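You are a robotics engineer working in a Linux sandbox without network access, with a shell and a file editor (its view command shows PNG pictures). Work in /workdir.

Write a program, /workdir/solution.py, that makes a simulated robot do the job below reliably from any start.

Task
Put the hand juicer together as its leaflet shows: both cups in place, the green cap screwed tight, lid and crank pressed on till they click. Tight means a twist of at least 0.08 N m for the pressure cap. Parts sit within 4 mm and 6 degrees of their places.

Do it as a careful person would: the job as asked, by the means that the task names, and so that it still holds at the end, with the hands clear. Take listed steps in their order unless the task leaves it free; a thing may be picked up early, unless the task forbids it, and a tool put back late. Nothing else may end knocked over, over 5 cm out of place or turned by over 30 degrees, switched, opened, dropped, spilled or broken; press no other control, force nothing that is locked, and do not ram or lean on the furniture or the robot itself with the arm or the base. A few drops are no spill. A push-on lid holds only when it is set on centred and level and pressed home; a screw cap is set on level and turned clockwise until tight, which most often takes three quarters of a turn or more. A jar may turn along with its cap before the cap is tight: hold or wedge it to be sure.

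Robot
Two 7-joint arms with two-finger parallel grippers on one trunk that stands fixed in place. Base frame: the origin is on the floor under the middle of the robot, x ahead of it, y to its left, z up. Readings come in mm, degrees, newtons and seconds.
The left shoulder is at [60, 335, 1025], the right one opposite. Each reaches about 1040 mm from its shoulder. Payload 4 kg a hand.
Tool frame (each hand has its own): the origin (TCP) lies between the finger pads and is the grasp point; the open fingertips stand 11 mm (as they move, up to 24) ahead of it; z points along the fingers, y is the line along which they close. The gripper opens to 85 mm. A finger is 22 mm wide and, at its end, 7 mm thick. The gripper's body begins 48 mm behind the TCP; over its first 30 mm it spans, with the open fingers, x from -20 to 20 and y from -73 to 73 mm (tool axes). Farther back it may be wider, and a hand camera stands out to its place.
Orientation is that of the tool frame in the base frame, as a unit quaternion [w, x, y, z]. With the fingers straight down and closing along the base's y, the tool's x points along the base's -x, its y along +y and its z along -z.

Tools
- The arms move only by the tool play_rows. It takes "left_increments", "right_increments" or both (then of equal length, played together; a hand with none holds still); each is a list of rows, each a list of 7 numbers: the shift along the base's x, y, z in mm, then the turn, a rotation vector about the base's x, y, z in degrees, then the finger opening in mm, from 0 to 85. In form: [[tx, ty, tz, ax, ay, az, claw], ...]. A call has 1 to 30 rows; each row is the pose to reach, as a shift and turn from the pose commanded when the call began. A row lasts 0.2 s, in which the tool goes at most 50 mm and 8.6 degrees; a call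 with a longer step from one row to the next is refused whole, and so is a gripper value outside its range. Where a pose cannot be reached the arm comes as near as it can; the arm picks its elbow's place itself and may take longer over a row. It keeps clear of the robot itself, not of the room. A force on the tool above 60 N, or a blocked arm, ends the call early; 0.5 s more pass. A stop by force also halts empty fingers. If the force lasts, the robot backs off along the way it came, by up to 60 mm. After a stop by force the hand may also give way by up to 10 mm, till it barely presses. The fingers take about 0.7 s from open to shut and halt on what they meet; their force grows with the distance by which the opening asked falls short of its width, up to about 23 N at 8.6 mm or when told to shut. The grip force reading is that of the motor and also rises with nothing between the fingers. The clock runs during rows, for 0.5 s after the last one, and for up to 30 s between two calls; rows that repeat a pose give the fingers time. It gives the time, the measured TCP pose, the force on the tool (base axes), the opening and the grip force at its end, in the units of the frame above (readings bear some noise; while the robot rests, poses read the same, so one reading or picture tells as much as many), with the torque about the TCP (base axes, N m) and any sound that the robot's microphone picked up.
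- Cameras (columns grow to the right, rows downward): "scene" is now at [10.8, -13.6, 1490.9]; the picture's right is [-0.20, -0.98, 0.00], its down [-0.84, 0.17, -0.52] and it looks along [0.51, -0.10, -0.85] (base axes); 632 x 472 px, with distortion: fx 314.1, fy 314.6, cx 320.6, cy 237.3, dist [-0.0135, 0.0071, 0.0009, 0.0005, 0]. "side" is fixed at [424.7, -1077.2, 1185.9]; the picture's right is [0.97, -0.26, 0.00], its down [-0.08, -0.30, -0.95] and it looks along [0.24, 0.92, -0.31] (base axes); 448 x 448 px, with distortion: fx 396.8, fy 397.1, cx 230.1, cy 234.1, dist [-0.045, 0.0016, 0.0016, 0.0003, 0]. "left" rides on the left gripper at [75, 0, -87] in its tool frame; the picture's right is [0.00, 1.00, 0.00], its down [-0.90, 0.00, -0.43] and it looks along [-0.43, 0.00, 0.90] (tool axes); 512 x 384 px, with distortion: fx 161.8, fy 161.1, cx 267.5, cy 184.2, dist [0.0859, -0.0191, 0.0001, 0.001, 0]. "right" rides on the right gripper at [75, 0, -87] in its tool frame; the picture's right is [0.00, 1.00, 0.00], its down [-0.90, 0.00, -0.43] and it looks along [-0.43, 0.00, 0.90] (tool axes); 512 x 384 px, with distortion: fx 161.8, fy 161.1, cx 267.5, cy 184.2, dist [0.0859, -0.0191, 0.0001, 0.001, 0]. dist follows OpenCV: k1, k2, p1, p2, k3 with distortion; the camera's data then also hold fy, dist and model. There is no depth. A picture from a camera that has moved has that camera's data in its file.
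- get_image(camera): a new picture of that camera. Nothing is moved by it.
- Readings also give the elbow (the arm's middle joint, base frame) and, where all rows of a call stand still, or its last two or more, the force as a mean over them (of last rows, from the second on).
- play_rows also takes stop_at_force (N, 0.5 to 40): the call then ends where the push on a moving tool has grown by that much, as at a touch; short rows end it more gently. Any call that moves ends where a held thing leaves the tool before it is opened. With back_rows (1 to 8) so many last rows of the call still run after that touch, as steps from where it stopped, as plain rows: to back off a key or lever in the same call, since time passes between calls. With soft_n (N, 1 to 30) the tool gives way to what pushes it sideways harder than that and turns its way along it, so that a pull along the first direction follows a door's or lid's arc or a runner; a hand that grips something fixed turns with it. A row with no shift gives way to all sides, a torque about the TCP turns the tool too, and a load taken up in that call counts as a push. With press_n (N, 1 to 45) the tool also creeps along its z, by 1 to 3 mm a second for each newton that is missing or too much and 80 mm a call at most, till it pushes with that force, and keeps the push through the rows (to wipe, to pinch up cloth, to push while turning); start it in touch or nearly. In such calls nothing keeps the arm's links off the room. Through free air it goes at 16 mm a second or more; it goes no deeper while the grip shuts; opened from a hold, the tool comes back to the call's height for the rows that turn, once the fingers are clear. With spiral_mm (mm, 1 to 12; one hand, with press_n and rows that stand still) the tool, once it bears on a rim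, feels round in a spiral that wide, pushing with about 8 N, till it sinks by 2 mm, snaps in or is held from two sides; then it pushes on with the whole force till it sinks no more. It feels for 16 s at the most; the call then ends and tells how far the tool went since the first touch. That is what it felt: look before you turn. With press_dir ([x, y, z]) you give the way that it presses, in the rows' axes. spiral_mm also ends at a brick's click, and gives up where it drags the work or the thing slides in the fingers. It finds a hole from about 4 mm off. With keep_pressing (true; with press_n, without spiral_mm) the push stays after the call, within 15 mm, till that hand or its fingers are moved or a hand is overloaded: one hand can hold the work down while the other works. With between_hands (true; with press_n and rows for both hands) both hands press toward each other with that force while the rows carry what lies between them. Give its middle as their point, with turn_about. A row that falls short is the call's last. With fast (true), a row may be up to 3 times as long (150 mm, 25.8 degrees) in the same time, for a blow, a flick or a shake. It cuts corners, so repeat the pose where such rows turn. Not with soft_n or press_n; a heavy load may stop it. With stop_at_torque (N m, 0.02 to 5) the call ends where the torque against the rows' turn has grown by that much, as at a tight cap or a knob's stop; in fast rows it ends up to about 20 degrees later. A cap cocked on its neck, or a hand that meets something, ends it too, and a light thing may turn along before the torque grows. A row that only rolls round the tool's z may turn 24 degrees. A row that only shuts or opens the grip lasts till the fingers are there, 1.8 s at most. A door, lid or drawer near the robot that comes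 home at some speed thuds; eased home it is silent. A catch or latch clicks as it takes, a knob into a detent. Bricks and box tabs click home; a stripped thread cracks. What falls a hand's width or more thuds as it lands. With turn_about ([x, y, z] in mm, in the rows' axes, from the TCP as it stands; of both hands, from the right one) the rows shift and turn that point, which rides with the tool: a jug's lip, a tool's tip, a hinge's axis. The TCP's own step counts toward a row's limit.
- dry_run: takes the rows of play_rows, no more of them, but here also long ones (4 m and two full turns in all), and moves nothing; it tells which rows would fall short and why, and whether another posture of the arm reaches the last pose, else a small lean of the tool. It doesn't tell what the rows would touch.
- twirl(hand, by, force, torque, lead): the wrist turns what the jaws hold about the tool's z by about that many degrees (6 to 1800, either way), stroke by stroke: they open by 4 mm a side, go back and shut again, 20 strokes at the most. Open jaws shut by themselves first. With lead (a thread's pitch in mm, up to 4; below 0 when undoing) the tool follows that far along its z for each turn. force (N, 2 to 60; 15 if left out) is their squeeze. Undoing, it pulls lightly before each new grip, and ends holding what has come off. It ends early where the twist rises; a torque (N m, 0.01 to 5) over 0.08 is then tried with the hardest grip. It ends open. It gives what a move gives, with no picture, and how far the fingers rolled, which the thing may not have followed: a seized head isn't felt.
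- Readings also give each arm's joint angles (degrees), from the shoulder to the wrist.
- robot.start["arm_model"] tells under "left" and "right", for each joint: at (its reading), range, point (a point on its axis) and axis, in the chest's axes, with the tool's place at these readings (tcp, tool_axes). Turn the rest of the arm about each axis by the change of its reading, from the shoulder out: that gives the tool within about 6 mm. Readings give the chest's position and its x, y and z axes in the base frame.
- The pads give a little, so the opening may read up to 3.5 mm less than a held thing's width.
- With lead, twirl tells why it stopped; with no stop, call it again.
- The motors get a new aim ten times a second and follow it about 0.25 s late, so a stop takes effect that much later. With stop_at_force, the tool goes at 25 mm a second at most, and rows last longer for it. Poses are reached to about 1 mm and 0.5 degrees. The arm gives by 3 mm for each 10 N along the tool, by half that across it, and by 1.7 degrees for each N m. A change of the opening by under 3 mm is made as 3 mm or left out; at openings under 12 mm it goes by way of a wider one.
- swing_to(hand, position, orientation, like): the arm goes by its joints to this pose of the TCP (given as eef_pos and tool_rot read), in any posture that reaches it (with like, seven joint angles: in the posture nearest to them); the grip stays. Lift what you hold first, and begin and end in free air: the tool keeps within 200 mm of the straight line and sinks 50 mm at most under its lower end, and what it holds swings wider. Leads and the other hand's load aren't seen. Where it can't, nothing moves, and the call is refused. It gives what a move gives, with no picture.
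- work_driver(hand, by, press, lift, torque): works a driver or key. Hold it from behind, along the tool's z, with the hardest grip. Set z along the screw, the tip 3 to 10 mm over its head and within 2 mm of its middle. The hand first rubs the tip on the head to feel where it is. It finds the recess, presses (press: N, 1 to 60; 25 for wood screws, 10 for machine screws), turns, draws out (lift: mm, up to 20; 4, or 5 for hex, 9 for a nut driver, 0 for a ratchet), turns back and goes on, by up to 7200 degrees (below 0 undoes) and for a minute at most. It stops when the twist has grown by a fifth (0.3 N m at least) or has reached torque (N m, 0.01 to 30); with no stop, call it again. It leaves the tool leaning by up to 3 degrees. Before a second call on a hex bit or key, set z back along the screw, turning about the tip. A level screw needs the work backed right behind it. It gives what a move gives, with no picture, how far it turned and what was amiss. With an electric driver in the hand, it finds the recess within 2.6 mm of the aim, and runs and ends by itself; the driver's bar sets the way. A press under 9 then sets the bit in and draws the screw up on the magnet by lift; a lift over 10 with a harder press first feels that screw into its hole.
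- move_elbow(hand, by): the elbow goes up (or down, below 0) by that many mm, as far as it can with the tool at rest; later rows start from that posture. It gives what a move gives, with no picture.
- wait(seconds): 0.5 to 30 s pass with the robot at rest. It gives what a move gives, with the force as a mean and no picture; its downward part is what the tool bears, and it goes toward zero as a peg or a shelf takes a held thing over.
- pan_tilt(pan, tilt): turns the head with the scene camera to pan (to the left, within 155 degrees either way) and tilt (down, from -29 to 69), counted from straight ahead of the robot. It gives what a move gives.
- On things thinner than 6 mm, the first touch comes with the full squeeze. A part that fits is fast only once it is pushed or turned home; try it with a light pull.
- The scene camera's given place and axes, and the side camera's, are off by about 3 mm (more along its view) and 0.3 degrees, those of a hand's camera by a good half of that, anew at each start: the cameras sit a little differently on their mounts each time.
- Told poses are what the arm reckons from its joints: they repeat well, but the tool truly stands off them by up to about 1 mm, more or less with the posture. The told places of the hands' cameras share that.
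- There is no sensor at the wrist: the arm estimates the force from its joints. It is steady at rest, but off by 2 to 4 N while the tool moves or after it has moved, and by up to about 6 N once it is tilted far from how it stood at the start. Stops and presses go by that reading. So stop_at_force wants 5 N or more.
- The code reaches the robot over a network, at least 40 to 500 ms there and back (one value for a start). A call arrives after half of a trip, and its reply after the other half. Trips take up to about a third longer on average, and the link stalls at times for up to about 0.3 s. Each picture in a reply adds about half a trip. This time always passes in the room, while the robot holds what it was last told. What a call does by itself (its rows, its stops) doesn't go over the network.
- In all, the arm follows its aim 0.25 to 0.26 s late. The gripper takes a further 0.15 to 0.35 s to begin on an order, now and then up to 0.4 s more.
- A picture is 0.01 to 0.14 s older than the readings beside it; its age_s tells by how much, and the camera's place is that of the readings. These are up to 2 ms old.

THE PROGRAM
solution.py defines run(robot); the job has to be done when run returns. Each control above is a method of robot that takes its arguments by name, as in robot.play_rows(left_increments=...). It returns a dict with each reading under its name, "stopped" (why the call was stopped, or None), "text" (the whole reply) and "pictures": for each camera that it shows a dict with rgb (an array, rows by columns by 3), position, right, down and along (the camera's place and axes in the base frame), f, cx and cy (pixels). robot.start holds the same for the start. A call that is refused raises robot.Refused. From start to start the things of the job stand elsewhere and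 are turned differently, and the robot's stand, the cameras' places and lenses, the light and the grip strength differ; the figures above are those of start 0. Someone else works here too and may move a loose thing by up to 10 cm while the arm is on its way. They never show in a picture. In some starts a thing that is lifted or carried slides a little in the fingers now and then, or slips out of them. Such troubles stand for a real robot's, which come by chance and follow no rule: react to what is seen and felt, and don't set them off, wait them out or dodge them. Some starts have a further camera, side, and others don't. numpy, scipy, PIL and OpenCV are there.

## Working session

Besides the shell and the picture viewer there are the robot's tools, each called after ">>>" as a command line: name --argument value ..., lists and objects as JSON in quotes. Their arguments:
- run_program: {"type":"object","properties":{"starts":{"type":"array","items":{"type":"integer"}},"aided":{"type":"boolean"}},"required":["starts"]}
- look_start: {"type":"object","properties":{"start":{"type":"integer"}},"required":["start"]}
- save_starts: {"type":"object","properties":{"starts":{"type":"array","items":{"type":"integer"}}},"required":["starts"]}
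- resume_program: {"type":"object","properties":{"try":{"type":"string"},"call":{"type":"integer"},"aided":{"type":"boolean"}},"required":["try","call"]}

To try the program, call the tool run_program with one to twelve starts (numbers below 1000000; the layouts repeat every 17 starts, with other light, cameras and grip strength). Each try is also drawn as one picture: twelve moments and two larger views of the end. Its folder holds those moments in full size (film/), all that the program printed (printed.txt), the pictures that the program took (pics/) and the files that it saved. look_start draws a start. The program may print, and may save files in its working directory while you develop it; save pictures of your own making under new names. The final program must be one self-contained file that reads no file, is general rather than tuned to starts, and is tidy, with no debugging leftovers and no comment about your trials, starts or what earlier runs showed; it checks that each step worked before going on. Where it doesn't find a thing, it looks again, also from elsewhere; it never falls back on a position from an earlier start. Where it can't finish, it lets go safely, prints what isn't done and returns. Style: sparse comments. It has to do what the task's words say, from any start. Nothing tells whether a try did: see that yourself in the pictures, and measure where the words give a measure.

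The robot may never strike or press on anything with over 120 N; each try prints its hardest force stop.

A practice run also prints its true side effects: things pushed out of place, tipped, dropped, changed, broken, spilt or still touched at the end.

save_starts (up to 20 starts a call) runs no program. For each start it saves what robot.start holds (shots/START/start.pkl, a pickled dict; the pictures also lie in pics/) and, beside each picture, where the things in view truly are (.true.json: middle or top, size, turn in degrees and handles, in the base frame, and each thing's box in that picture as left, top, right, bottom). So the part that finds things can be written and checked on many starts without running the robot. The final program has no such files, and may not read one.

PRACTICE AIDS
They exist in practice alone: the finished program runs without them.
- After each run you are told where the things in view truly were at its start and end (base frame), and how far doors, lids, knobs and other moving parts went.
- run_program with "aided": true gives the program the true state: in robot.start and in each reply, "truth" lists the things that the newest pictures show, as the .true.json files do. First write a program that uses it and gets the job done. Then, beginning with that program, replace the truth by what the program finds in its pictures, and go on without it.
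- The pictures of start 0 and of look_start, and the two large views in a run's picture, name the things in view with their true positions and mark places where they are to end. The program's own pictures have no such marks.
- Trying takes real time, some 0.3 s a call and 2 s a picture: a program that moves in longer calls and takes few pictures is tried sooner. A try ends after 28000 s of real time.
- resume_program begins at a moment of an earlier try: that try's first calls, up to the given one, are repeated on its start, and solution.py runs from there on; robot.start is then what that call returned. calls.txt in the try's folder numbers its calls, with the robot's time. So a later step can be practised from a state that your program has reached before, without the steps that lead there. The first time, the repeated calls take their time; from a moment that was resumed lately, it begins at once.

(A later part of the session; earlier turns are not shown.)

```bash
cd /workdir/dev; cat g_job.py
```

```text
# ---------------------------------------------------------------- the job

# For each part, in the leaflet's order: what guides it, its pose on that, from how high it is led in,
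# how far above its seat it is let go, and how far off it may end.
Seat = namedtuple("Seat", "base pose entry short slack")
SEATS = {
    "pulp cup": Seat("stand", shift(-CUP_X, 0, DECK), 6, -1, 2.2),
    "juice cup": Seat("stand", shift(CUP_X, 0, DECK), 6, -1, 2.2),
    "bowl": Seat("stand", shift(z=DRUM), 20, -1, 2.2),
    "cap": Seat("bowl", shift(STUD_X, 0, 29), 8, 0, 3.5),
    "seal": Seat("bowl", shift(z=5), 75, 33, 4.5),
    "strainer": Seat("bowl", shift(z=14), 66, -1, 3.5),
    "auger": Seat("bowl", shift(z=18), 62, -1, 3.5),
    "lid": Seat("auger", shift(z=51), 91, -1, 3.5),
    "pusher": Seat("lid", shift(0, CHUTE_Y, 26.3), 28, -1, 3.5),
    "crank": Seat("auger", shift(z=125), 17, -0.5, 3.5),
}
# For the parts that click: the height of the face to press, the opening to press with, the headings of the fingers.
PRESSES = {"lid": (26.3, 30, (75, 90, 105, 255, 270, 285)), "crank": (21, 0, range(0, 360, 30))}
SLANTS = (0, -8, 8, -16, 16, -24, 24)
CAP_TURNED = shift(STUD_X, 0, 27)
# Where the cap is too far off for an upright hand, a leaning one makes shorter strokes.
STROKES = [(0, (45, 0, -45), 0)] + [(200 / (first - last) + abs(lean) / 4, (first, (first + last) / 2, last), lean)
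                                    for first, last in ((45, -5), (5, -45), (45, 15), (-15, -45)) for lean in SLANTS[1:]]
# For the parts that can swing in their seats: the pivot, and the handle that swings them back with its pose, hold and azimuth.
Swing = namedtuple("Swing", "pivot handle pose hold azimuth")
SWINGS = {
    "bowl": Swing(vec(0, PIN_Y, 0), "cap", CAP_TURNED, 0, 33),
    "lid": Swing(vec(0, 0, 0), "lid", np.eye(4), 0, 90),
    "crank": Swing(vec(0, 0, 0), "crank", np.eye(4), 1, 90),
}
MISSES = [(0, 0)] * 2 + [apply(rz(a), (r, 0, 0))[:2] for r, first in ((1.3, 0), (2.4, 45)) for a in first + vec(90, 270, 0, 180)]


class Load:
    """A part in a hand; pose is its pose in the tool's frame."""

    def __init__(self, name, plan, pose):
        self.name, self.plan, self.arm, self.pose = name, plan, plan.arm, pose
        self.width = plan.arm.read("opening")

    @property
    def held(self):
        return self.arm.read("opening") > max(0.5 * self.width, self.width - 12)


class Job:
    def __init__(self, robot):
        self.rig, self.world = Rig(robot), World()
        self.mounts = {camera: np.eye(4) for camera in HANDS + ("scene",)}
        self.offsets = {camera: [] for camera in HANDS}
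        self.done, self.failed, self.load, self.lost_at = [], [], None, None
        self.strokes, self.detours = [], 0

    def planner(self, name=None):
        return Planner(self.rig, self.world, name)

    # Moving

    def glide(self, poses):
        """Moves both hands at once, high above everything."""
        if self.rig.play({arm: paced(arm.pose, arm.sweep(arm.pose, T)) + [T] for arm, T in poses.items()}):
            raise Trouble("the arms were stopped: " + self.rig.now["stopped"])

    def route(self, arm, T, opening):
        if self.load and self.load.arm is arm:
            return self.planner(self.load.name).route(arm, T, arm.read("opening"), self.load.pose)
        return self.planner().route(arm, T, opening)

    def travel(self, arm, T, opening=85.0):
        if not -15 < arm.swivel < 45:
            self.rig.call("move_elbow", hand=arm.side, by=200)
        up, across, down = self.route(arm, T, opening)
        if T is not arm.home and not self.rig.reaches(arm, up + across + down):
            note("out of reach", arm.side, joints=arm.read("joint angles"), to=T[:3, 3], z=T[:3, 2])
            self.park(arm)
            up, across, down = self.route(arm, T, opening)
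            if not self.rig.reaches(arm, up + across + down):
                raise Trouble("the %s arm cannot get there" % arm.side)
        if arm.grip != opening and not (self.load and self.load.arm is arm):
            self.check(arm, self.rig.go(arm, up))
            arm.grip, up = opening, []
        self.check(arm, self.rig.go(arm, up + across))
        if T is not arm.home and arm.read("elbow")[2] < LOWEST_ELBOW:
            self.rig.call("move_elbow", hand=arm.side, by=200)
            if arm.read("elbow")[2] < LOWEST_ELBOW:
                raise Trouble("the %s elbow hangs too low" % arm.side)
        if apart(arm.pose, T)[0] > 3:
            self.check(arm, self.rig.go(arm, down, 28))
        if np.any(vec(*apart(arm.pose, T)) > (8, 4)):
            raise Trouble("the %s arm did not get there" % arm.side)

    def check(self, arm, stopped=None):
        if self.load and self.load.arm is arm:
            self.world.poses[self.load.name] = arm.pose @ self.load.pose
            if not self.load.held:
                raise Trouble("it slipped out of the fingers")
        if stopped:
            raise Trouble("the %s arm was stopped: %s" % (arm.side, stopped))

    def park(self, arm):
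        if apart(arm.pose, arm.home)[0] > 20:
            try:
                self.travel(arm, arm.home)
            except Trouble:
                self.travel(arm.other, arm.other.home)
                self.travel(arm, arm.home)
        self.rig.untwist(arm)

    def ease(self, arm, T, step=5.0, enough=2.0):
        """Moves straight to T till it is held up by something; returns the way left."""
        left = np.inf
        while True:
            stopped = self.rig.go(arm, [T], step, 2.0, stop_at_force=7)
            self.check(arm)
            before, left = left, apart(arm.pose, T)[0]
            if not stopped or left < enough or left > before - 1.5:
                return left

    # Looking

    def picture(self, arm=None):
        camera = arm.side if arm else "scene"
        picture = self.rig.call("get_image", camera=camera)["pictures"][camera]
        if arm:
            # The told places of a hand and of its camera differ by a small steady amount.
            self.offsets[camera].append(picture["position"] - apply(arm.pose, LENS))
            picture["position"] = picture["position"] - np.clip(np.median(self.offsets[camera], 0), -1.5, 1.5)
        strangers = [(a.pose, a.read("opening")) for a in self.rig.arms if a is not arm]
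        view = View(picture, self.mounts[camera], arm and arm.pose, arm and arm.read("opening"), strangers)
        return view.balance(self.world.poses["board"]) if "board" in self.world.poses else view

    def overview(self):
        """Pictures of the whole board from the head and from both hands."""
        def eyes_at(x, y, side):
            T = pointing((0, 0, 0), 180, -12)
            return {arm: frame(vec(x, y + arm.sign * side, height) - apply(T, LENS)) @ T for arm in self.rig.arms}

        height = 1035 + 65 * ("strainer" in self.done)
        self.glide(eyes_at(480, 0, 470))
        for pan, tilt in ((0, 50), (-12, 58), (12, 58), (0, 42)):
            self.rig.call("pan_tilt", pan=pan, tilt=tilt)
            views = [self.picture()]
            if "stand" in self.world.poses or self.world.find_stand(views[0]):
                break
        else:
            raise Trouble("the stand is not to be seen")
        x, y = self.world.poses["stand"][:2, 3]
        for dx, side in ((-170, 370), (-170, 130), (-20, 130), (-20, 370), (130, 370), (130, 130)):
            self.glide(eyes_at(x + dx, y, side))
            views += [self.picture(arm) for arm in self.rig.arms]
        self.glide({arm: arm.home for arm in self.rig.arms})
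        for arm in self.rig.arms:
            self.park(arm)
        return views

    def survey(self):
        world, views = self.world, self.overview()
        world.find_surroundings(views)
        for name in LOOKS:
            score, T = world.search(name, views)
            if score > LIKELY:
                world.poses[name] = T
            note("surveyed", name, score=score)

    def peer(self, arms, *sight):
        """Takes one of the arms to a viewpoint; returns which, if any."""
        for arm, T in itertools.islice(self.planner().viewpoints(arms, *sight), 0, 12, 3):
            try:
                self.travel(arm, T)
                return arm
            except Trouble:
                note("no view", "", why=str(__import__("sys").exc_info()[1]))
                continue
        return None

    def views_of(self, target, size, count=2, slopes=(20, 40), shun=()):
        """Pictures of a place from different sides, if possible not from the points to shun."""
        arms, views = self.rig.arms, []
        self.park(min(arms, key=lambda arm: arm.sign * target[1]))
        for _ in range(count):
            arm = self.peer(arms, target, size, 150 + size, slopes, [*shun, *(v.eye for v in views)])
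            if arm:
                self.park(arm.other)
                views.append(self.picture(arm))
                arms = [arm]
        if not views:
            raise Trouble("no hand can look there")
        return views

    def look_widely(self, name, everywhere):
        world = self.world
        place = world.middle(name) if name in world.poses else self.lost_at
        if everywhere or place is None:
            for arm in self.rig.arms:
                self.park(arm)
            views = self.overview()
        else:
            views = self.views_of(place, 110, 4, (15, 35))
        spots = [] if place is None else place + np.mgrid[-80:81:40, -80:81:40, 0:1].reshape(3, -1).T
        score, T = world.search(name, views, sorted(spots, key=lambda p: norm(p - place)))
        note("wide", name, score=score, at=None if T is None else T[:3, 3])
        if score > LIKELY / 2:
            world.poses[name] = T

    def locate(self, name):
        """Finds the part exactly, looking ever more widely; returns the close pictures of it."""
        world, views = self.world, []
        for stage in range(4):
            if stage or name not in world.poses:
                self.look_widely(name, stage > 1)
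            for _ in range(2 * (name in world.poses)):
                aim = world.middle(name)
                views = self.views_of(aim, SHAPES[name].radius, shun=[v.eye for v in views])
                score, T = world.find_again(name, views)
                if score > LIKELY:
                    world.poses[name] = T
                note("located", name, score=score, by=norm(world.middle(name) - aim))
                if score > (LIKELY if stage else SURE) and norm(world.middle(name) - aim) < 30:
                    world.follow([n for n in LOOKS if n in world.poses and n != name and n not in self.done
                                  and norm(world.middle(n) - aim) < 250], views)
                    return self.see_cap_end(views) if name == "cap" else views
                if score < LIKELY:
                    break
        raise Lost("it is not to be found")

    def see_cap_end(self, views):
        """Only its hole tells the cap's ends apart, so the pictures have to show one of them."""
        while not self.world.orient_cap(views) and len(views) < 5:
            middle, axis = self.world.middle("cap"), self.world.poses["cap"][:3, 2]
            flanks = [middle + UP + side * np.cross(axis, UP) for side in (-1, 1)]
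            views = views + self.views_of(middle, 20, 1, (45, 60), flanks + [v.eye for v in views[2:]])
        return views

    def in_hand(self, views):
        """Measures how the part sits in the fingers, where it may have slid or swung."""
        load, tool = self.load, self.load.arm.pose
        shape, others, pivot = SHAPES[load.name], self.world.others(load.name), load.plan.grasp.point
        freedom = 2, 1, 2, 1.5, 3, 1.5 + 1.5 * shape.keyed

        def fitted(P):
            return fit(shape, P, views, freedom, others, (4, 3, 2, 1.5, 1.2), tool[:3, :3], pivot)

        slides = 0 * UP, -6 * UP, 5 * tool[:3, 0], -5 * tool[:3, 0]
        tries = [(norm(slide) + abs(swing), fitted(nudged(tool @ load.pose, np.r_[slide, tool[:3, 1] * swing], pivot)))
                 for slide in slides for swing in (0, -10, 10)]
        P = fitted(max(tries, key=lambda t: support(shape, t[1], views, others)[0] - 0.003 * t[0])[1])
        note("in hand", load.name, support=support(shape, P, views, others),
             moved=np.r_[apply(inv(tool) @ P, pivot) - apply(load.pose, pivot), turn_of((inv(tool) @ P @ inv(load.pose))[:3, :3])])
        self.world.poses[load.name], load.pose = P, inv(tool) @ P

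    def seat_of(self, name, like=None):
        """The part's pose when it is in place; a round part keeps the heading that it has in the pose like."""
        seat = self.world.poses[SEATS[name].base] @ SEATS[name].pose
        return seat if like is None or SHAPES[name].keyed else seat @ rz(heading((inv(seat) @ like)[:3, 0]))

    def swung(self, name, degrees):
        return nudged(self.seat_of(name), np.r_[0, 0, 0, 0, 0, degrees], SWINGS[name].pivot)

    def carry(self, name, T):
        """Gives a thing a new pose, and with it the parts that are in place on it."""
        poses = self.world.poses
        for rider in self.done:
            if SEATS[rider].base == name:
                self.carry(rider, T @ inv(poses[name]) @ poses[rider])
        poses[name] = T

    def keep_track(self, views):
        """Makes sure that the stand is still where it was."""
        world, stand = self.world, SHAPES["stand"]
        share, length = support(stand, world.poses["stand"], views, world.others("stand"))
        note("track", "stand", share=share, length=length)
        if length > 400 and share < 0.2:
            T = world.refitted("stand", views, 106, 12)
            if support(stand, T, views, world.others("stand"))[0] > max(0.25, 1.8 * share):
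                self.carry("stand", T)
                raise Trouble("the stand has moved")

    def anchored(self, name, views):
        base, _, entry, _, _ = SEATS[name]
        self.keep_track(views)
        return self.world.anchored(base, self.seat_of(name)[:3, 3] + UP * entry, views)

    def seated(self, name, views):
        """Measures how the part sits in its place; returns whether it does."""
        world, shape = self.world, SHAPES[name]
        if norm(world.poses[name][:3, 3] - self.seat_of(name)[:3, 3]) > 15:
            return False
        views = self.anchored(name, views)
        seat, others = self.seat_of(name), world.others(name)
        starts = [self.swung(name, a) for a in (0, -3, 3, -6, 6)] if name in SWINGS else [seat]
        fits = [fit(shape, P, views, (3, 3, 2, 2, 2, 3 * shape.keyed), others) for P in starts + [world.poses[name]]]
        share, T = max(((support(shape, P, views, others)[0], P) for P in fits), key=lambda t: t[0])
        off, pivot = inv(seat) @ T, SWINGS[name].pivot if name in SWINGS else 0 * UP
        yaw = heading(off[:3, 0]) * shape.keyed
        good = (share > 0.15 and norm((apply(off, pivot) - pivot)[:2]) < SEATS[name].slack and abs(off[2, 3]) < 3.5
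                and tilt_of(off) < 4.5 + 4.5 * (name == "crank") and abs(yaw) < 9)
        if good or name not in self.done:
            self.carry(name, seat @ shift(*off[:2, 3]) @ rz(yaw) if good else T)
        note("seated" if good else "NOT SEATED", name, share=share, off=off[:3, 3], tilt=tilt_of(off), yaw=yaw)
        return good

    # Handling

    def choose(self, name):
        """A plan that takes the part to its seat, or else one step nearer to a pose from which that can be done."""
        planner, (_, _, entry, short, _) = self.planner(name), SEATS[name]
        heights, turns = (short, short + 9, short + 18) if short > 0 else (0,), (0,) if SHAPES[name].keyed else range(0, 360, 15)
        goals = [self.seat_of(name) @ shift(z=z) @ rz(a) for z in heights for a in turns]
        prices = np.repeat(np.arange(len(heights)), len(turns))
        rise = entry - short + 14
        direct, other = planner.plan(goals, prices, rise, seating_price, self.failed), None
        if not direct or direct.cost > 9:
            other = planner.regrasp(self.failed, planner.seating_costs(goals, rise))
        if other and (not direct or other.cost + 6 + 4 * self.detours < direct.cost):
            self.detours += 1
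            return other, False
        if not direct:
            raise Trouble("there is no way to take it")
        return direct, True

    def pick(self, name, plan, views):
        arm, grasp, world, shape = plan.arm, plan.grasp, self.world, SHAPES[name]
        self.park(arm.other)
        self.failed.append((arm, world.poses[name] @ grasp.tool))
        self.travel(arm, backed(self.planner(name).at_part(world.poses[name], grasp), 45), plan.opening)
        view = self.picture(arm)
        P = fit(shape, world.poses[name], views + [view], (1.5, 1.5, 0.3, 0.3, 0.3, 1.5 * shape.keyed), world.others(name), (2, 1.5, 1.2))
        score = world.score(name, P, [view])
        note("pregrasp", name, score=score)
        if score < SURE:
            better, elsewhere = world.find_again(name, [view])
            note("pregrasp again", name, score=better, by=apart(elsewhere, P)[0])
            here, there = (apply(Q, shape.middle) - view.eye for Q in (P, elsewhere))
            if score < LIKELY / 2 or better > 1.3 * score and norm(np.cross(there, unit(here))) > 7:
                world.poses[name] = elsewhere if better > LIKELY else P
                raise Trouble("it is no longer where it was")
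        world.poses[name], T = P, self.planner(name).at_part(P, grasp)
        self.check(arm, self.rig.go(arm, [backed(T, 40)]))
        if self.ease(arm, T) > 2:
            self.rig.go(arm, [backed(T, 45)], 12)
            raise Trouble("the hand met something on its way")
        width = self.rig.set_grip(arm, 0)
        note("gripped", name, width=width, expected=grasp.hold.width)
        if not -6 < width - grasp.hold.width < 6 or width < 2:
            self.rig.set_grip(arm, plan.opening)
            self.rig.go(arm, [backed(T, 45)], 12)
            raise Trouble("the fingers missed it")
        self.failed.pop()
        self.load = Load(name, plan, inv(T) @ P)
        self.check(arm, self.rig.go(arm, [arm.raised(T, T[2, 3] + 25)], 8))
        self.in_hand([self.picture(arm)])

    def let_go(self):
        arm, self.load = self.load.arm, None
        self.rig.set_grip(arm, arm.read("opening") + 11)
        self.check(arm, self.rig.go(arm, [backed(arm.pose, 45)], 12))

    def set_down(self, goal):
        load, arm = self.load, self.load.arm
        self.travel(arm, shift(z=25) @ goal @ inv(load.pose))
        self.in_hand([self.picture(arm)])
        T = goal @ inv(load.pose)
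        T = shift(z=max(-0.5, 1 - self.planner(load.name).hand_over_floor(T, load.width))) @ T
        self.check(arm, self.rig.go(arm, [shift(z=12) @ T], 10))
        self.ease(arm, T, 2, 4)
        note("set down", load.name, left=apart(arm.pose, T)[0])
        self.world.upset.add(load.name)
        self.let_go()

    def lower(self, T):
        """Leads the held part down its guide to the tool pose T; returns the way left."""
        arm, (_, _, entry, short, _) = self.load.arm, SEATS[self.load.name]
        if short > 0:
            short = (self.load.plan.goal - self.seat_of(self.load.name))[2, 3]
        self.check(arm, self.rig.go(arm, [shift(z=entry + 4) @ T], 5))
        left = self.ease(arm, shift(z=max(entry - 12, short)) @ T, 1.2, 3)
        if entry - 12 > short and left < 3:
            return self.ease(arm, shift(z=short) @ T, 3, 3)
        return arm.pose[2, 3] - T[2, 3] - short

    def insert(self):
        """Seats the held part while the other hand watches; returns pictures of the result."""
        load, arm, name = self.load, self.load.arm, self.load.name
        entry = SEATS[name].entry

        def aim():
            return self.seat_of(name, load.plan.goal) @ inv(load.pose)

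        inland = self.planner(name).inland(arm, load.pose, shift(z=entry + 14) @ aim())
        if apart(arm.pose, inland)[0] > 1:
            note("inland", name, by=inland[:3, 3] - arm.pose[:3, 3], brink=self.world.brink(apply(inland @ load.pose, SHAPES[name].middle)))
            self.check(arm, self.rig.go(arm, [inland]))
        self.travel(arm, shift(z=entry + 14) @ aim())
        below = np.vstack([apply(shift(z=-d) @ arm.pose, hand_cloud()) for d in (entry / 2, entry + 14)])
        watchers = (self.peer([arm.other], self.world.poses[name][:3, 3], 45, distance, (55, 70), [apply(arm.pose, LENS)], below)
                    for distance in (230, 310))
        eyes = [arm, *itertools.islice(filter(None, watchers), 1)]
        for miss in MISSES:
            self.in_hand(self.anchored(name, [self.picture(eye) for eye in eyes]))
            note("base", SEATS[name].base, eyes=len(eyes))
            T = shift(*miss) @ aim()
            left = self.lower(T)
            note("lowered", name, left=left, force=arm.read("ft_force"))
            if left < 4.5:
                self.let_go()
                self.world.poses[name] = self.seat_of(name)
                views = [self.picture(eye) for eye in eyes]
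                self.park(arm.other)
                return views
            peek(self, eyes[-1])
            self.check(arm, self.rig.go(arm, [shift(z=entry + 14) @ T], 8))
        raise Trouble("it does not go in")

    def recover(self):
        """After a trouble: sets down what is still held, or notes where it fell."""
        load, world = self.load, self.world
        if load and load.held:
            planner = self.planner(load.name)
            for tilt in sorted(LOOKS[load.name].tilts, key=lambda t: abs(abs(t) - tilt_of(world.poses[load.name])))[:2]:
                goal = planner.place_for(load, tilt)
                if goal is not None:
                    self.park(load.arm.other)
                    return self.set_down(goal)
            raise Trouble("there is no place to set it down")
        if load:
            self.load, self.lost_at = None, world.rested(load.name, world.poses.pop(load.name))[:3, 3] + 20 * UP
            world.upset.add(load.name)

    # Fastening

    def hand_round(self, name, P, hold, ways):
        """Brings open fingers round a part at P in the best of these ways: a price, azimuths to turn through and a lean.

        Returns the arm and its poses at those azimuths.
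        """
        choices = [(price, [P @ grasp_by(name, hold, a + flip, lean, 0).tool for a in azimuths])
                   for price, azimuths, lean in ways for flip in (0, 180)]
        opening = HOLDS[name][hold].width + 15
        arm, poses = self.planner(name).handiest(choices, opening, 45)
        self.park(arm.other)
        self.travel(arm, backed(poses[0], 45), opening)
        if self.ease(arm, poses[0]) > 2:
            raise Trouble("the hand met something on its way")
        return arm, poses

    def screw(self):
        """Turns the cap clockwise, stroke by stroke, till it keeps resisting with well over the twist asked."""
        P = self.world.poses["bowl"] @ CAP_TURNED
        arm, poses = self.hand_round("cap", P, 0, STROKES)
        stroke = apart(poses[0], poses[-1])[1]
        while sum(self.strokes[-5:]) < 4 and len(self.strokes) * stroke < 2500:
            self.check(arm, self.rig.go(arm, poses[:1]))
            if not 24 < self.rig.set_grip(arm, 0) < 35:
                self.rig.set_grip(arm, 44)
                raise Trouble("the fingers missed it")
            stopped = self.rig.twist(arm, stroke, P[:3, 3], stop_at_torque=0.25)
            at_once = bool(stopped) and apart(arm.pose, poses[0])[1] < 0.45 * stroke
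            if stopped:
                self.rig.twist(arm, 8, P[:3, 3])
            held = arm.read("moment")[2]
            self.rig.set_grip(arm, 44)
            self.strokes.append(at_once or held - arm.read("moment")[2] > 0.12)
            note("stroke", "cap", n=len(self.strokes), rolled=apart(arm.pose, poses[0])[1], held=held, twist=held - arm.read("moment")[2])
        self.check(arm, self.rig.go(arm, [backed(arm.pose, 45)], 12))
        if sum(self.strokes[-5:]) < 4:
            print("The cap was not felt to get tight.")

    def inspect(self, name):
        return self.seated(name, self.views_of(self.world.middle(name), SHAPES[name].radius * 0.8, 2, (30, 45)))

    def true_up(self, name):
        """Fingers that close on a part's handle where that belongs swing the part back, should it have turned."""
        _, handle, pose, hold, azimuth = SWINGS[name]
        aim = 0.0
        for attempt in range(4):
            off = inv(self.seat_of(name)) @ self.world.poses[name]
            yaw, aside = heading(off[:3, 0]), norm(off[:2, 3]) * (name == "bowl")
            note("true?", name, yaw=yaw, aside=aside)
            if max(abs(yaw) / 2.2, aside / 1.8) < (1, 1, 1.3, 2)[attempt]:
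                return True
            aim -= 0.7 * yaw * (attempt > 0)
            arm, _ = self.hand_round(handle, self.swung(name, aim) @ pose, hold, [(abs(lean) / 8, (azimuth,), lean) for lean in SLANTS])
            opening = arm.grip
            self.rig.set_grip(arm, 0)
            self.rig.set_grip(arm, opening)
            self.check(arm, self.rig.go(arm, [backed(arm.pose, 45)], 12))
            if not self.inspect(name):
                break
        return False

    def centre(self, name):
        return self.inspect(name) and self.true_up(name)

    def press(self, name):
        """Presses the part home with the fingertips, right on its axis, till it clicks."""
        top, opening, headings = PRESSES[name]
        P = self.world.poses[name]
        tools = [(abs(lean) / 8, touching(apply(P, (0, 0, top)), frame(R=P[:3, :3]) @ rz(a) @ DOWN @ ry(lean), opening))
                 for a in headings for lean in SLANTS]
        rise = 70 if opening else 30
        arm, (T,) = self.planner().handiest([(price, [shift(z=6) @ T]) for price, T in tools], opening, rise)
        self.park(arm.other)
        self.travel(arm, shift(z=rise) @ T, opening)
        self.ease(arm, T)
        left = self.ease(arm, shift(z=-10) @ T, 1.5, 7)
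        for force in (22, 30, 40):
            if left < 9 and (force == 22 or not self.rig.clicks):
                self.rig.play({arm: [arm.pose] * 6}, press_n=force, press_dir=[0, 0, -1])
                note("pressed", name, left=left, force=arm.read("ft_force"), at=arm.pose[:3, 3] - T[:3, 3] + 6 * UP, lean=angle(T[:3, 2], -UP))
        self.rig.go(arm, [shift(z=10) @ arm.pose, shift(z=rise) @ T], 10)
        if not self.rig.clicks:
            raise Trouble("it does not click")

    # The steps

    def put_in_place(self, name):
        """One try at it; returns whether the part is in place."""
        views = self.locate(name)
        if self.seated(name, views):
            return True
        plan, final = self.choose(name)
        note("plan", name, arm=plan.arm.side, kind=plan.grasp.kind, cost=plan.cost, final=final, opening=plan.opening, goal=plan.goal[:3, 3])
        self.pick(name, plan, views)
        if not final:
            self.set_down(plan.goal)
        return final and self.seated(name, self.insert())

    def install(self, name):
        caught = self.strokes or name in PRESSES and self.rig.clicks
        if not caught and not self.put_in_place(name):
            return False
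        if name == "cap":
            self.screw()
        if name in PRESSES:
            if not caught and not self.true_up(name):
                return False
            self.press(name)
        self.done.append(name)
        return True

    def set_aside(self, name):
        views = self.locate(name)
        plan = self.planner(name).regrasp(self.failed)
        if plan:
            note("plan", name, arm=plan.arm.side, kind=plan.grasp.kind, cost=plan.cost, final=False, opening=plan.opening, goal=plan.goal[:3, 3])
            self.pick(name, plan, views)
            self.set_down(plan.goal)
        return True

    def persist(self, step, name, tries):
        self.rig.clicks, self.strokes, self.detours = 0, [], 0
        while tries > 0:
            try:
                self.recover()
                if step(name):
                    return True
                tries -= 1
            except Trouble as trouble:
                print("Trouble with the %s: %s." % (name, trouble))
                tries -= trouble.tries
        return False

    def make_room(self):
        """Sets aside early any part that will be hard to get at once those before it are in place."""
        seats = {}
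        for name, seat in SEATS.items():
            if name in self.world.poses:
                future = copy.copy(self.world)
                future.poses = {**self.world.poses, **seats}
                now, later = (Planner(self.rig, world, name).taking_cost(world.poses[name], grasps(name)) for world in (self.world, future))
                if later > max(6, now + 3):
                    self.persist(self.set_aside, name, 4)
            seats[name] = {**self.world.poses, **seats}[seat.base] @ seat.pose

    def assemble(self):
        self.make_room()
        for name in SEATS:
            if name not in self.done:
                checkpoint(self, name)
                if not self.persist(self.install, name, 12):
                    raise Trouble("the %s could not be put in place" % name)
                if name in ("cap", "crank") and not self.persist(self.centre, "bowl", 3):
                    print("The bowl may be off its middle.")

    def finish(self):
        try:
            self.recover()
            for arm in sorted(self.rig.arms, key=lambda arm: -arm.pose[2, 3]):
                self.park(arm)
        except Trouble as trouble:
            print("Could not clear the hands: %s." % trouble)


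def run(robot):
    job = Job(robot)
    try:
        job.survey()
        job.assemble()
    except Trouble as trouble:
        print("Stopped: %s. Not done: %s." % (trouble, ", ".join(name for name in SEATS if name not in job.done)))
    job.finish()
```

```bash
cd /workdir/dev; cat d_arm.py f_plan.py
```

```text
# ---------------------------------------------------------------- arms

UPPER_ARM, FOREARM, WRIST_TO_TCP, REACH = 420.8, 314.3, 309.5, 724.0
DOWN = frame(R=np.diag([-1.0, 1.0, -1.0]))
LENS = vec(75, 0, -87)
HOME_JOINTS = [-60, 24, -56, 92, 21, 75, 1]
LOWEST_ELBOW = 1040.0


class Trouble(Exception):
    tries = 1


class Lost(Trouble):
    tries = 4


def pointing(p, yaw=0.0, lean=0.0):
    """A tool pose whose camera looks toward the heading yaw, with the fingers swung that way by lean."""
    return frame(p) @ rz(yaw) @ ry(-lean) @ DOWN


class Arm:
    def __init__(self, rig, side):
        self.rig, self.side = rig, side
        self.sign = 1 if side == "left" else -1
        self.shoulder = vec(*rig.now["chest position"]) + rig.robot.start["arm_model"][side]["point"][1]
        self.home = pointing((440, 480 * self.sign, 1030), 180)
        self.grip = 85.0

    def read(self, name):
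        return self.rig.now[self.side + "_" + name]

    @property
    def other(self):
        return self.rig.arms[self.side == "left"]

    @property
    def pose(self):
        w, x, y, z = self.read("tool_rot")
        return frame(self.read("eef_pos"), Rotation.from_quat([x, y, z, w]).as_matrix())

    @property
    def swivel(self):
        """How far the elbow is swung outward from its highest place."""
        along, elbow = unit(apply(self.pose, (0, 0, -WRIST_TO_TCP)) - self.shoulder), self.read("elbow") - self.shoulder
        up = unit(UP - along * along[2])
        return heading((elbow @ up, self.sign * elbow @ np.cross(up, along)))

    def forearm(self, p, z, swivel=20.0):
        """The forearm's direction for a tool at p that points along z, and the wrist's distance from the shoulder."""
        span = p - WRIST_TO_TCP * z - self.shoulder
        along, d = unit(span), np.clip(norm(span), 200, UPPER_ARM + FOREARM - 1)[..., None]
        cosine = (FOREARM ** 2 + d * d - UPPER_ARM ** 2) / (2 * FOREARM * d)
        up = unit(UP - along * along[..., 2:])
        elbow = np.cos(np.radians(swivel)) * up + np.sin(np.radians(swivel)) * self.sign * np.cross(up, along)
        return along * cosine - elbow * np.sqrt(1 - cosine ** 2), norm(span)

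    def posture(self, T):
        """Stretch in mm, wrist bend and wrist roll in degrees."""
        x, z = T[..., :3, 0], T[..., :3, 2]
        fore, reach = self.forearm(T[..., :3, 3], z)
        return reach, angle(fore, z), np.degrees(np.arctan2(dot(np.cross(fore, x), z), dot(fore, x)))

    def cramped(self, wrist):
        """By how much the wrist is too near the body."""
        return 190 + 0.35 * np.maximum(100 - self.sign * wrist[..., 1], 0) - wrist[..., 0]

    def backbend(self, p, z):
        """The angle between the ways in which wrist and elbow bend."""
        fore = self.forearm(p, z)[0]
        hinge = unit(np.cross(p - WRIST_TO_TCP * z - self.shoulder, fore))
        return angle(z - fore * dot(z, fore)[..., None], np.cross(hinge, fore))

    def strain(self, T):
        """How awkward the poses are; infinite beyond the arm's range."""
        p, z, (reach, bend, roll) = T[..., :3, 3], T[..., :3, 2], self.posture(T)
        wrist, straight = p - WRIST_TO_TCP * z, np.min([angle(self.forearm(p, z, s)[0], z) for s in (-10, 20, 50)], 0)
        hard = np.maximum([(reach - REACH) / 40 + 1, (bend - 95) / 15, (np.abs(roll) - 110) / 40], 0)
        soft = np.maximum([(400 - reach) / 65, (44 - straight) / 18, (self.backbend(p, z) - 70) / 40,
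                           self.cramped(wrist) / 60 + 1, -self.sign * wrist[..., 1] / 110 - 1], 0)
        cost = (hard ** 2).sum(0) + (soft ** 4).sum(0) + np.maximum(-self.sign * p[..., 1], 0) / 300
        return np.where((hard.max(0) > 1) | (soft.max(0) > 1.5), np.inf, cost)

    def limb(self, T):
        """Points along the middle of hand, wrist and forearm."""
        p, z, t = T[:3, 3], T[:3, 2], np.linspace(0, 1, 8)[:, None]
        return np.vstack([p - z * (110 + t * (WRIST_TO_TCP - 110)), p - z * WRIST_TO_TCP - t * FOREARM * self.forearm(p, z)[0]])

    def distance(self, T):
        return norm(self.limb(T)[:, None] - self.other.limb(self.other.pose)).min()

    def drawn_in(self, p, z, least=0.0):
        """The place near p, at its height, that keeps the wrist within the arm's range and least from the shoulder."""
        p = p + vec(max(self.cramped(p - WRIST_TO_TCP * z), 0), 0, 0)
        span = p - WRIST_TO_TCP * z - self.shoulder
        limits = np.sqrt(np.maximum(vec(least, REACH) ** 2 - span[2] ** 2, 1))
        return p + (np.clip(norm(span[:2]), *limits) - norm(span[:2])) * unit(vec(*span[:2], 0))

    def raised(self, T, height):
        return frame(self.drawn_in(vec(*T[:2, 3], max(height, T[2, 3])), T[:3, 2]), T[:3, :3])

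    def sweep(self, A, B):
        """Poses from A to B in which the wrist rolls without meeting its stop."""
        joint = self.sign * self.read("joint angles")[6]
        first, last = joint + wrap(self.posture(A)[2] - joint), self.posture(B)[2]
        count = int(max(apart(A, B)[0] / 25, angle(A[:3, 2], B[:3, 2]) / 8, abs(last - first) / 12)) + 2
        poses, least = [], min(self.posture(A)[0], self.posture(B)[0], 400)
        for t in np.linspace(0, 1, count)[1:-1]:
            between = A + t * (B - A)
            z = unit(between[:3, 2])
            p = self.drawn_in(between[:3, 3], z, least)
            y = unit(np.cross(z, self.forearm(p, z)[0]))
            poses.append(frame(p, np.c_[np.cross(y, z), y, z]) @ rz(first + t * (last - first)))
        return poses + [B]


def paced(start, poses, step=45.0, swing=8.0):
    """Rows that pass evenly through poses, no longer than step and swing."""
    knots = [start] + list(poses)
    cost = np.cumsum([0] + [max(d / step, a / swing, 1e-6) for d, a in map(apart, knots, knots[1:])])
    rows = []
    for c in np.linspace(0, cost[-1], int(np.ceil(cost[-1])) + 1)[1:]:
        i = min(np.searchsorted(cost, c), len(knots) - 1)
        rows.append(blend(knots[i - 1], knots[i], (c - cost[i - 1]) / (cost[i] - cost[i - 1])))
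    return rows


class Rig:
    def __init__(self, robot):
        self.robot, self.now, self.clicks = robot, robot.start, 0
        self.arms = [Arm(self, side) for side in HANDS]

    def call(self, name, **options):
        try:
            reply = getattr(self.robot, name)(**options)
        except self.robot.Refused as refusal:
            raise Trouble("the robot refused a move: %s" % refusal)
        self.clicks += any(word in str(reply.get("heard")) for word in ("snap", "click"))
        self.now = {**self.now, **reply}
        return self.now

    @staticmethod
    def rows(arm, start, poses):
        return [np.r_[T[:3, 3] - start[:3, 3], turn_of(T[:3, :3] @ start[:3, :3].T), arm.grip].tolist() for T in poses]

    def reaches(self, arm, poses):
        rows = self.rows(arm, arm.pose, poses[::-(len(poses) // 30 + 1)][::-1])
        try:
            return "fall short" not in self.robot.dry_run(**{arm.side + "_increments": rows})["text"]
        except self.robot.Refused:
            return True

    def play(self, paths, **options):
        """Moves the arms through their rows of poses; returns why it was stopped, if it was."""
        count = max(map(len, paths.values()))
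        starts = {arm: arm.pose for arm in paths}
        for first in range(0, count, 30):
            rows = {}
            for arm, path in paths.items():
                part = [path[min(i, len(path) - 1)] for i in range(first, min(count, first + 30))]
                rows[arm.side + "_increments"], starts[arm] = self.rows(arm, starts[arm], part), part[-1]
            if self.call("play_rows", **rows, **options)["stopped"]:
                break
        return self.now["stopped"]

    def go(self, arm, poses, step=45.0, swing=8.0, **options):
        return self.play({arm: paced(arm.pose, poses, step, swing) + [poses[-1]]}, **options)

    def twist(self, arm, degrees, pivot, **options):
        """Turns a hand that points down clockwise about the upright through the pivot; one that does not lean just rolls."""
        turns = np.linspace(0, degrees, int(degrees / 20) + 2)[1:]
        if angle(arm.pose[:3, 2], -UP) < 4:
            return self.play({arm: [arm.pose @ rz(a) for a in turns]}, **options)
        return self.go(arm, [frame(pivot) @ rz(-a) @ frame(-pivot) @ arm.pose for a in turns], **options)

    def untwist(self, arm):
        """Gives an arm that is at home its usual posture back, if it has drifted from it."""
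        if np.abs(vec(*arm.read("joint angles")) - HOME_JOINTS).max() > 35:
            x, y, z, w = Rotation.from_matrix(arm.home[:3, :3]).as_quat().tolist()
            self.call("swing_to", hand=arm.side, position=arm.home[:3, 3].tolist(), orientation=[w, x, y, z], like=HOME_JOINTS)

    def set_grip(self, arm, opening):
        arm.grip = float(np.clip(opening, 0, 85))
        self.play({arm: [arm.pose] * 2})
        return arm.read("opening")


# ---------------------------------------------------------------- planning

# Where a part is gripped: the axis and height, the width there, how far the fingertips reach past, a wall's radius,
# the angles that the fingers may make with the part's axis, and a price for holds that are less sure.
LEANS = (0, 8, 12, 16, 20, 24, 35, 45, 55, 62, 70, 90, 110, 125, 135, 145, 160, 180)
Hold = namedtuple("Hold", "at height width depth radius leans price", defaults=[0.0, LEANS, 0.0])
AXIS = (0, 0)
CUP_HOLDS = [Hold(AXIS, 48, 56.5, 12), Hold(AXIS, 34, 55, 8, price=0.5), Hold(AXIS, 59, 4, 6, 26.7, (35, 45, 55), 12)]
HOLDS = {
    "pulp cup": CUP_HOLDS,
    "juice cup": CUP_HOLDS,
    "bowl": [Hold(AXIS, 62, 10, 12), Hold(AXIS, 64, 4, 9, 55.5, price=0.5)],
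    "cap": [Hold(AXIS, 11, 29, 4), Hold(AXIS, 14, 29, 2.5, price=0.5)],
    "seal": [Hold(AXIS, 6.5, 39, 4.5)],
    "strainer": [Hold(AXIS, 67, 4.5, 4, 43.5), Hold(AXIS, -6, 47.7, 9, leans=LEANS[9:], price=0.5),
                 Hold(AXIS, 80.5, 4.5, 8, 43.5, (62, 66, 68), 1)],
    "auger": [Hold(AXIS, 122, 13.8, 12), Hold(AXIS, 85, 13.8, 4, price=0.5)],
    "lid": [Hold((0, CHUTE_Y), 45, 32.5, 9)],
    "pusher": [Hold(AXIS, 34, 33.6, 4)],
    "crank": [Hold(AXIS, 13, 26, 8), Hold((0, KNOB_Y), 33, 22.5, 7, price=0.5)],
}
DEAREST = 40.0
Grasp = namedtuple("Grasp", "hold lean kind point tool")
Plan = namedtuple("Plan", "cost arm grasp opening goal")


def grasp_by(name, index, azimuth, lean, flip):
    hold = HOLDS[name][index]
    point = shift(*hold.at, hold.height) @ rz(azimuth) @ shift(y=hold.radius)
    tool = point @ DOWN @ rz(flip) @ ry(lean) @ shift(z=hold.depth - tip_of(hold.width))
    return Grasp(hold, lean, (index, lean, flip), point[:3, 3], tool)


@functools.lru_cache(None)
def grasps(name):
    return [grasp_by(name, i, azimuth, sign * lean, flip) for i, hold in enumerate(HOLDS[name]) for azimuth in range(0, 360, 15)
            for lean in hold.leans for sign in (1, -1)[:1 + (0 < lean < 180)] for flip in (0, 180)[:1 + (hold.radius > 0)]]


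def seating_price(grasp):
    return abs(grasp.lean) / 10 if grasp.kind[0] == 0 and abs(grasp.lean) <= 24 else np.inf


def backed(T, distance):
    return T @ shift(z=-distance)


def overdraft(margin):
    """The price of going below a margin, which is done by 3 mm at most and only for want of another way."""
    return 0.0 if margin >= 0 else 5 - 6 * margin if margin > -3 else np.inf


def shortfall(gap, least, ample):
    return 3 * np.clip((ample - gap) / (ample - least), 0, 1) ** 2 + overdraft(gap - least)


def slant(tools):
    tilt = angle(tools[..., :3, 2], -UP)
    return np.where(tilt < 73, (np.maximum(tilt - 45, 0) / 13) ** 2, np.inf)


def touching(point, R, opening):
    """The tool's pose, turned by R, in which the lowest part of its fingertips is at the point."""
    tips = apply(R, [(x, s * (opening / 2 + y), tip_of(opening)) for x in (-10, 10) for y in (0, 7) for s in (-1, 1)])
    return frame(point - tips[tips[:, 2] < tips[:, 2].min() + 0.3].mean(0)) @ R


class Planner:
    """Chooses grasps, places, viewpoints and routes among the things of the world, less the one being handled."""

    def __init__(self, rig, world, name=None):
        self.rig, self.world, self.name = rig, world, name
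        self.cloud = np.vstack([apply(T, shape.cloud) for shape, T in world.others(name, "board")])

    def floor_gap(self, points):
        return (points[:, 2] - self.world.ground(points, 4)).min()

    def hand_over_floor(self, T, opening):
        pieces = hand_pieces(opening)
        return min(self.floor_gap(apply(T, np.vstack(pieces[:2]))), self.floor_gap(apply(T, np.vstack(pieces[2:]))) - 4)

    def load_gap(self, P, cloud):
        shape = SHAPES[self.name]
        near = apply(inv(P), cloud[norm(cloud - apply(P, shape.middle)) < shape.radius + 25])
        return shape.distance(near).min(initial=30)

    def room(self, arm, T, opening, load=None):
        """The least gap round a hand at T, and round the part that it holds at the pose load in its own frame."""
        cloud = np.vstack([self.cloud, apply(arm.other.pose, hand_cloud())])
        gaps = [hand_gaps(T, opening, cloud).min(), self.hand_over_floor(T, opening), (arm.distance(T) - 152) / 2]
        if load is not None:
            gaps += [self.load_gap(T @ load, cloud), self.floor_gap(apply(T @ load, SHAPES[self.name].hull))]
        return min(gaps)

    def foot(self, arm, T, opening, load):
        """Where the way up from T turns vertical: at T, or farther back along the fingers if that is clearer."""
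        def clearance(back):
            poses = [backed(T, d) for d in range(25, back + 1, 25)]
            poses += [arm.raised(backed(T, back), backed(T, back)[2, 3] + z) for z in (25, 50, 80, 120)]
            folded = max(330 - arm.posture(backed(T, back))[0], 0)
            return min([10] + [self.room(arm, P, opening, load) for P in poses]) - back / 50 - folded / 10

        return backed(T, max((0, 50, 100), key=clearance))

    def route(self, arm, B, opening, load=None):
        """Poses that lead up, across and down to B, as low as is safe. The fingers take the opening after the way up."""
        A, end = self.foot(arm, arm.pose, arm.read("opening"), load), self.foot(arm, B, opening, load)
        best = 0.0, None
        for rise in range(0, 400, 25):
            top = min(A[2, 3], end[2, 3]) + rise
            a, b = arm.raised(A, top), arm.raised(end, top)
            across, gap = arm.sweep(a, b), self.room(arm, a, max(opening, arm.read("opening")), load)
            if rise and arm.posture(np.array(across))[1].max() > 113 and best[0] > 5:
                break
            for T in across[::2] + across[1::2]:
                gap = min(gap, self.room(arm, T, opening, load))
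                if gap <= best[0]:
                    break
            else:
                up, down = ([E] + [arm.raised(E, z) for z in np.arange(E[2, 3] + 30, top, 30)] for E in (A, end))
                best = gap + 1, (up + [a], across, down[::-1] + [B])
                if gap > 18:
                    break
        if best[0] < 5:
            raise Trouble("there is no clear way for the %s hand" % arm.side)
        return best[1]

    def inland(self, arm, load, goal):
        """Where to lift the held part for its way to the tool pose goal: where it is, unless that is at the table's edge."""
        A, opening, here = arm.pose, arm.read("opening"), self.world.middle(self.name)
        if self.world.brink(here) < 0.2 or goal[2, 3] < A[2, 3] + 70:
            return A
        steps, least = np.mgrid[0:301:30, -300:301:30, 0:1].reshape(3, -1).T, min(12, self.room(arm, A, opening, load) - 2)
        crowding = np.exp(-cKDTree(self.cloud[:, :2]).query((here + steps)[:, :2])[0] / 50)
        costs = 1000 * self.world.brink(here + steps) + 300 * crowding + norm(steps) + norm((goal[:3, 3] - A[:3, 3] - steps)[:, :2])
        for step in itertools.takewhile(np.any, steps[np.argsort(costs)]):
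            B = frame(step) @ A
            above = [arm.raised(B, z) for z in np.arange(B[2, 3], goal[2, 3], 40)]
            if (arm.strain(np.array(above)).max() < 4 and all(self.room(arm, T, opening, load) > 22 for T in above)
                    and all(self.room(arm, T, opening, load) > least for T in paced(A, [B], 15))):
                return B
        return A

    def viewpoints(self, arms, target, size, distance, slopes, earlier=(), avoid=None):
        """Arms and tool poses for a good look at the target from a new side, the best first."""
        upward = np.clip(30 - np.degrees(np.arctan(size / distance)), 0, 14)
        sights = np.array([frame(target) @ rz(a) @ ry(180 - s) @ shift(z=-distance) for a in range(0, 360, 30) for s in slopes])
        aims = np.array([rz(roll) @ inv(frame(LENS) @ ry(-upward) @ rx(side)) for roll in range(0, 360, 30) for side in (-25, 0, 25)])
        ways, poses = sights[:, :3, 2], sights[:, None] @ aims
        probes = target + 0.5 * min(size, 30) * vec((1, 0, 1), (-1, 0, 1), (0, 1, 1), (0, -1, 1))
        others = [(shape, T) for shape, T in self.world.others("board") if norm(apply(T, shape.middle) - target) > 1]
        sight = 2.5 * np.maximum(ways[:, 0], 0) + [4 * covered(probes, S[:3, 3], others).mean() for S in sights]
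        for eye in earlier:
            sight += np.maximum(60 - angle(ways, target - eye), 0) / 8
        costs = np.array([sight[:, None] + arm.strain(poses) + angle(poses[..., :3, 2], -UP) / 30
                          + norm(poses[..., :3, 3] - arm.pose[:3, 3]) / 400
                          + np.abs(arm.posture(poses)[2] - arm.posture(arm.pose)[2]) / 150 for arm in arms])
        for index in np.argsort(costs, None)[:min(400, np.isfinite(costs).sum())]:
            k, i, j = np.unravel_index(index, costs.shape)
            arm, T = arms[k], poses[i, j]
            line = target - ways[i] * np.arange(25, distance, 8)[:, None]
            if (arm.sign * (T - arm.other.pose)[1, 3] > -30 and hand_gaps(arm.other.pose, arm.other.read("opening"), line).min() > 8
                    and self.room(arm, T, 85) > 20 and (avoid is None or hand_gaps(T, 85, avoid).min() > 20)):
                yield arm, T

    def at_part(self, P, grasp):
        """The tool's pose for this grasp of the part at P, lifted as need be to keep the fingers off the floor."""
        T = P @ grasp.tool
        return shift(z=max(0, 1.5 - self.hand_over_floor(T, grasp.hold.width))) @ T

    def pick_cost(self, arm, P, grasp, limit):
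        """What it costs to take the part at P this way, if less than the limit, and the opening to come with."""
        T, width = self.at_part(P, grasp), grasp.hold.width
        touch, own = apply(inv(T) @ P, grasp.point), apply(P, SHAPES[self.name].cloud)
        closed = hand_gaps(T, width, own, 5)
        margins = tip_of(width) - touch[2] - 2, 7 - abs(touch[0]), closed[:2].min() + 2.5, closed[2:].min() - 0.3
        base = sum(map(overdraft, margins)) + norm(T[:3, 3] - (P @ grasp.tool)[:3, 3]) / 4
        way_in = [T, backed(T, 22), backed(T, 45)] + [arm.raised(backed(T, 45), T[2, 3] + z) for z in (75, 120)]
        best = np.inf, None
        for spare, price in ((22, 0), (12, 1)):
            opening, cost = min(width + spare, 85), base + price
            if cost < limit:
                cost += shortfall(min(hand_gaps(Q, opening, own, 5).min() for Q in way_in[:3]), 2, 4.5)
                cost += shortfall(self.hand_over_floor(T, opening), 0.8, 1.2) + 0.3 * arm.strain(way_in[2])
            for Q in way_in:
                if cost < limit:
                    cost += shortfall(hand_gaps(Q, opening, self.cloud, 12).min(), 2.5, 10) / 2
            if cost < limit:
                best = limit, _ = cost, opening
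        return best

    def taking(self, P, usable, onward=(0, 0)):
        """The arms and grasps for the part at P, the least awkward first; onward is each arm's price for what follows."""
        tools = P @ np.array([g.tool for g in usable])
        options = [(cost, arm, g) for arm, more in zip(self.rig.arms, onward)
                   for cost, g in zip(arm.strain(tools) + slant(tools) + more, usable) if cost < np.inf]
        return sorted(options, key=lambda o: o[0]) or [(np.inf, None, None)]

    def taking_cost(self, P, usable, onward=(0, 0)):
        best = DEAREST
        for cost, arm, grasp in self.taking(P, usable, onward):
            if cost >= best or best < 1:
                break
            best = min(best, cost + self.pick_cost(arm, P, grasp, best - cost)[0])
        return best

    def put_cost(self, arm, P, grasp, entry):
        T, width = self.at_part(P, grasp), grasp.hold.width
        cost = 2 * shortfall(-norm(T[:3, 3] - (P @ grasp.tool)[:3, 3]), -5.5 if self.name == "seal" else -3.5, 0) + slant(T)
        cost += arm.strain(shift(z=entry) @ T) + 0.3 * arm.strain(backed(T, 45))
        for Q, spare in ((T, 10), (T, 0), (backed(T, 22), 10), (backed(T, 45), 10), (shift(z=entry / 2) @ T, 0), (shift(z=entry) @ T, 0)):
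            if cost < np.inf:
                cost += shortfall(hand_gaps(Q, width + spare, self.cloud, 12).min(), 1.2, 8) / 3
        return cost

    def plan(self, goals, prices, entry, price_of, failed=(), sequel=lambda i: 0):
        """The cheapest way to bring the part to one of the goal poses, by a grasp for which price_of is finite.

        sequel gives the further price of a goal, which takes long to reckon.
        """
        P, goals, options = self.world.poses[self.name], np.array(goals), []
        usable = [g for g in grasps(self.name) if price_of(g) < np.inf]
        tools = P @ np.array([g.tool for g in usable])
        for arm in self.rig.arms:
            costs = arm.strain(tools) + slant(tools)
            for T in (T for tried, T in failed if tried is arm):
                costs += 3.0 * ((norm(tools[:, :3, 3] - T[:3, 3]) < 25) & (angle(tools[:, :3, 0], T[:3, 0]) < 40))
            options += [(c + price_of(g), arm, g) for c, g in zip(costs, usable) if c < np.inf]
        best, put = Plan(DEAREST, None, None, None, None), {}
        for cost, arm, grasp in sorted(options, key=lambda o: o[0]):
            strains = arm.strain(goals @ grasp.tool) + prices
            if cost + (strains + slant(goals @ grasp.tool)).min() >= best.cost:
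                continue
            more, opening = self.pick_cost(arm, P, grasp, best.cost - cost - strains.min())
            for i in np.argsort(strains)[:60]:
                total = cost + more + strains[i]
                if total >= best.cost:
                    break
                key = arm, grasp.kind, (goals[i] @ grasp.tool).round(1).tobytes()
                if key not in put:
                    put[key] = self.put_cost(arm, goals[i], grasp, entry)
                total += put[key]
                if total < best.cost and total + sequel(i) < best.cost:
                    best = Plan(total + sequel(i), arm, grasp, opening, goals[i])
        return best if best.arm else None

    def free_places(self, R):
        """Poses on open parts of the board for the part turned by R and then to any heading, with their prices."""
        shape, stand = SHAPES[self.name], self.world.poses["stand"][:3, 3]
        size = norm((apply(R, shape.hull - shape.middle))[:, :2]).max()
        grid = np.mgrid[-390:391:20, -140:141:20, 12:13].reshape(3, -1).T
        grid = apply(self.world.poses["board"], grid[(np.abs(grid[:, :2]) + size < (405, 160)).all(1)])
        gaps = cKDTree(self.cloud[:, :2]).query(grid[:, :2])[0] - size
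        prices = (np.maximum(70 - gaps, 0) / 25 + np.abs(grid[:, 0] - 470) / 200 + np.abs(grid[:, 1] - stand[1]) / 300
                  + norm(grid - self.world.middle(self.name)) / 400 + 4 * self.world.brink(grid))
        chosen = []
        for i in np.argsort(prices):
            if gaps[i] > 10 and len(chosen) < 10 and all(norm(grid[i] - grid[j]) > 50 for j in chosen):
                chosen.append(i)
        goals = [self.world.rested(self.name, frame(grid[i]) @ rz(a) @ R @ frame(-shape.middle)) for i in chosen for a in range(0, 360, 30)]
        return goals, np.repeat(prices[chosen], 12)

    def seating_costs(self, seats, entry):
        """For each arm and each grasp that may seat the part: by how much that is dearer than by the best."""
        def cost(arm, grasp):
            strains = arm.strain(np.array(seats) @ grasp.tool)
            return strains.min() + seating_price(grasp) + self.put_cost(arm, seats[strains.argmin()], grasp, entry)

        costs = np.array([[cost(arm, g) for g in grasps(self.name) if seating_price(g) < np.inf] for arm in self.rig.arms])
        return costs - min(costs.min(), DEAREST)

    def relay(self, tilt, price, failed, onward):
        """A plan that sets the part on the board with this tilt, where it is easy to take for the next step."""
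        @functools.lru_cache(None)
        def sequel(k):
            return self.taking_cost(places[k], usable, onward) - least[k]

        usable = [g for g in grasps(self.name) if g.kind[0] == 0 and (35 <= abs(g.lean) <= 45 if tilt else seating_price(g) < np.inf)]
        places, prices = self.free_places(ry(tilt))
        least = [self.taking(P, usable, onward)[0][0] for P in places]
        rolls = (0, -15, 15, -30, 30) if tilt and not SHAPES[self.name].keyed else (0,)
        goals, prices = [P @ rz(a) for P in places for a in rolls], np.repeat(prices + least + price, len(rolls))
        return goals and self.plan(goals, prices, 30, lambda g: g.hold.price, failed, lambda i: sequel(i // len(rolls)))

    def regrasp(self, failed, onward=(0, 0)):
        """A plan that stands the part upright on the board, or else lays it so that this can be done next."""
        plans = []
        for tilt, price in [(0, 0)] + [(t, 6) for t in LOOKS[self.name].tilts if 60 < abs(t) < 120]:
            if not any(plan.cost < price for plan in plans):
                plans += filter(None, [self.relay(tilt, price, failed, (0, 0) if tilt else onward)])
        return min(plans, key=lambda plan: plan.cost, default=None)

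    def place_for(self, load, tilt):
        """A free place at which the held part can be set down with this tilt, if there is one."""
        goals, prices = self.free_places(ry(tilt))
        grasp, arm = load.plan.grasp, load.arm
        costs = [price + arm.strain(P @ grasp.tool) + self.put_cost(arm, P, grasp, 30) for P, price in zip(goals, prices)]
        return goals[np.argmin(costs)] if min(costs, default=np.inf) < np.inf else None

    def handiest(self, choices, opening, rise):
        """Of several (price, poses) for an empty hand that comes from rise above, the arm and poses that suit best."""
        ranked = [(price + arm.strain(np.array(poses + [shift(z=rise) @ poses[0]])).max(), arm, poses)
                  for price, poses in choices for arm in self.rig.arms]
        best = np.inf, None, None
        for cost, arm, poses in sorted(ranked, key=lambda r: r[0]):
            if cost < best[0]:
                way = poses + [shift(z=z) @ poses[0] for z in np.arange(15, rise, 15)]
                cost += shortfall(min(hand_gaps(T, opening, self.cloud, 12).min() for T in way), 1, 6)
                best = min(best, (cost, arm, poses), key=lambda r: r[0])
        if not best[1]:
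            raise Trouble("neither hand can get there")
        return best[1:]
```

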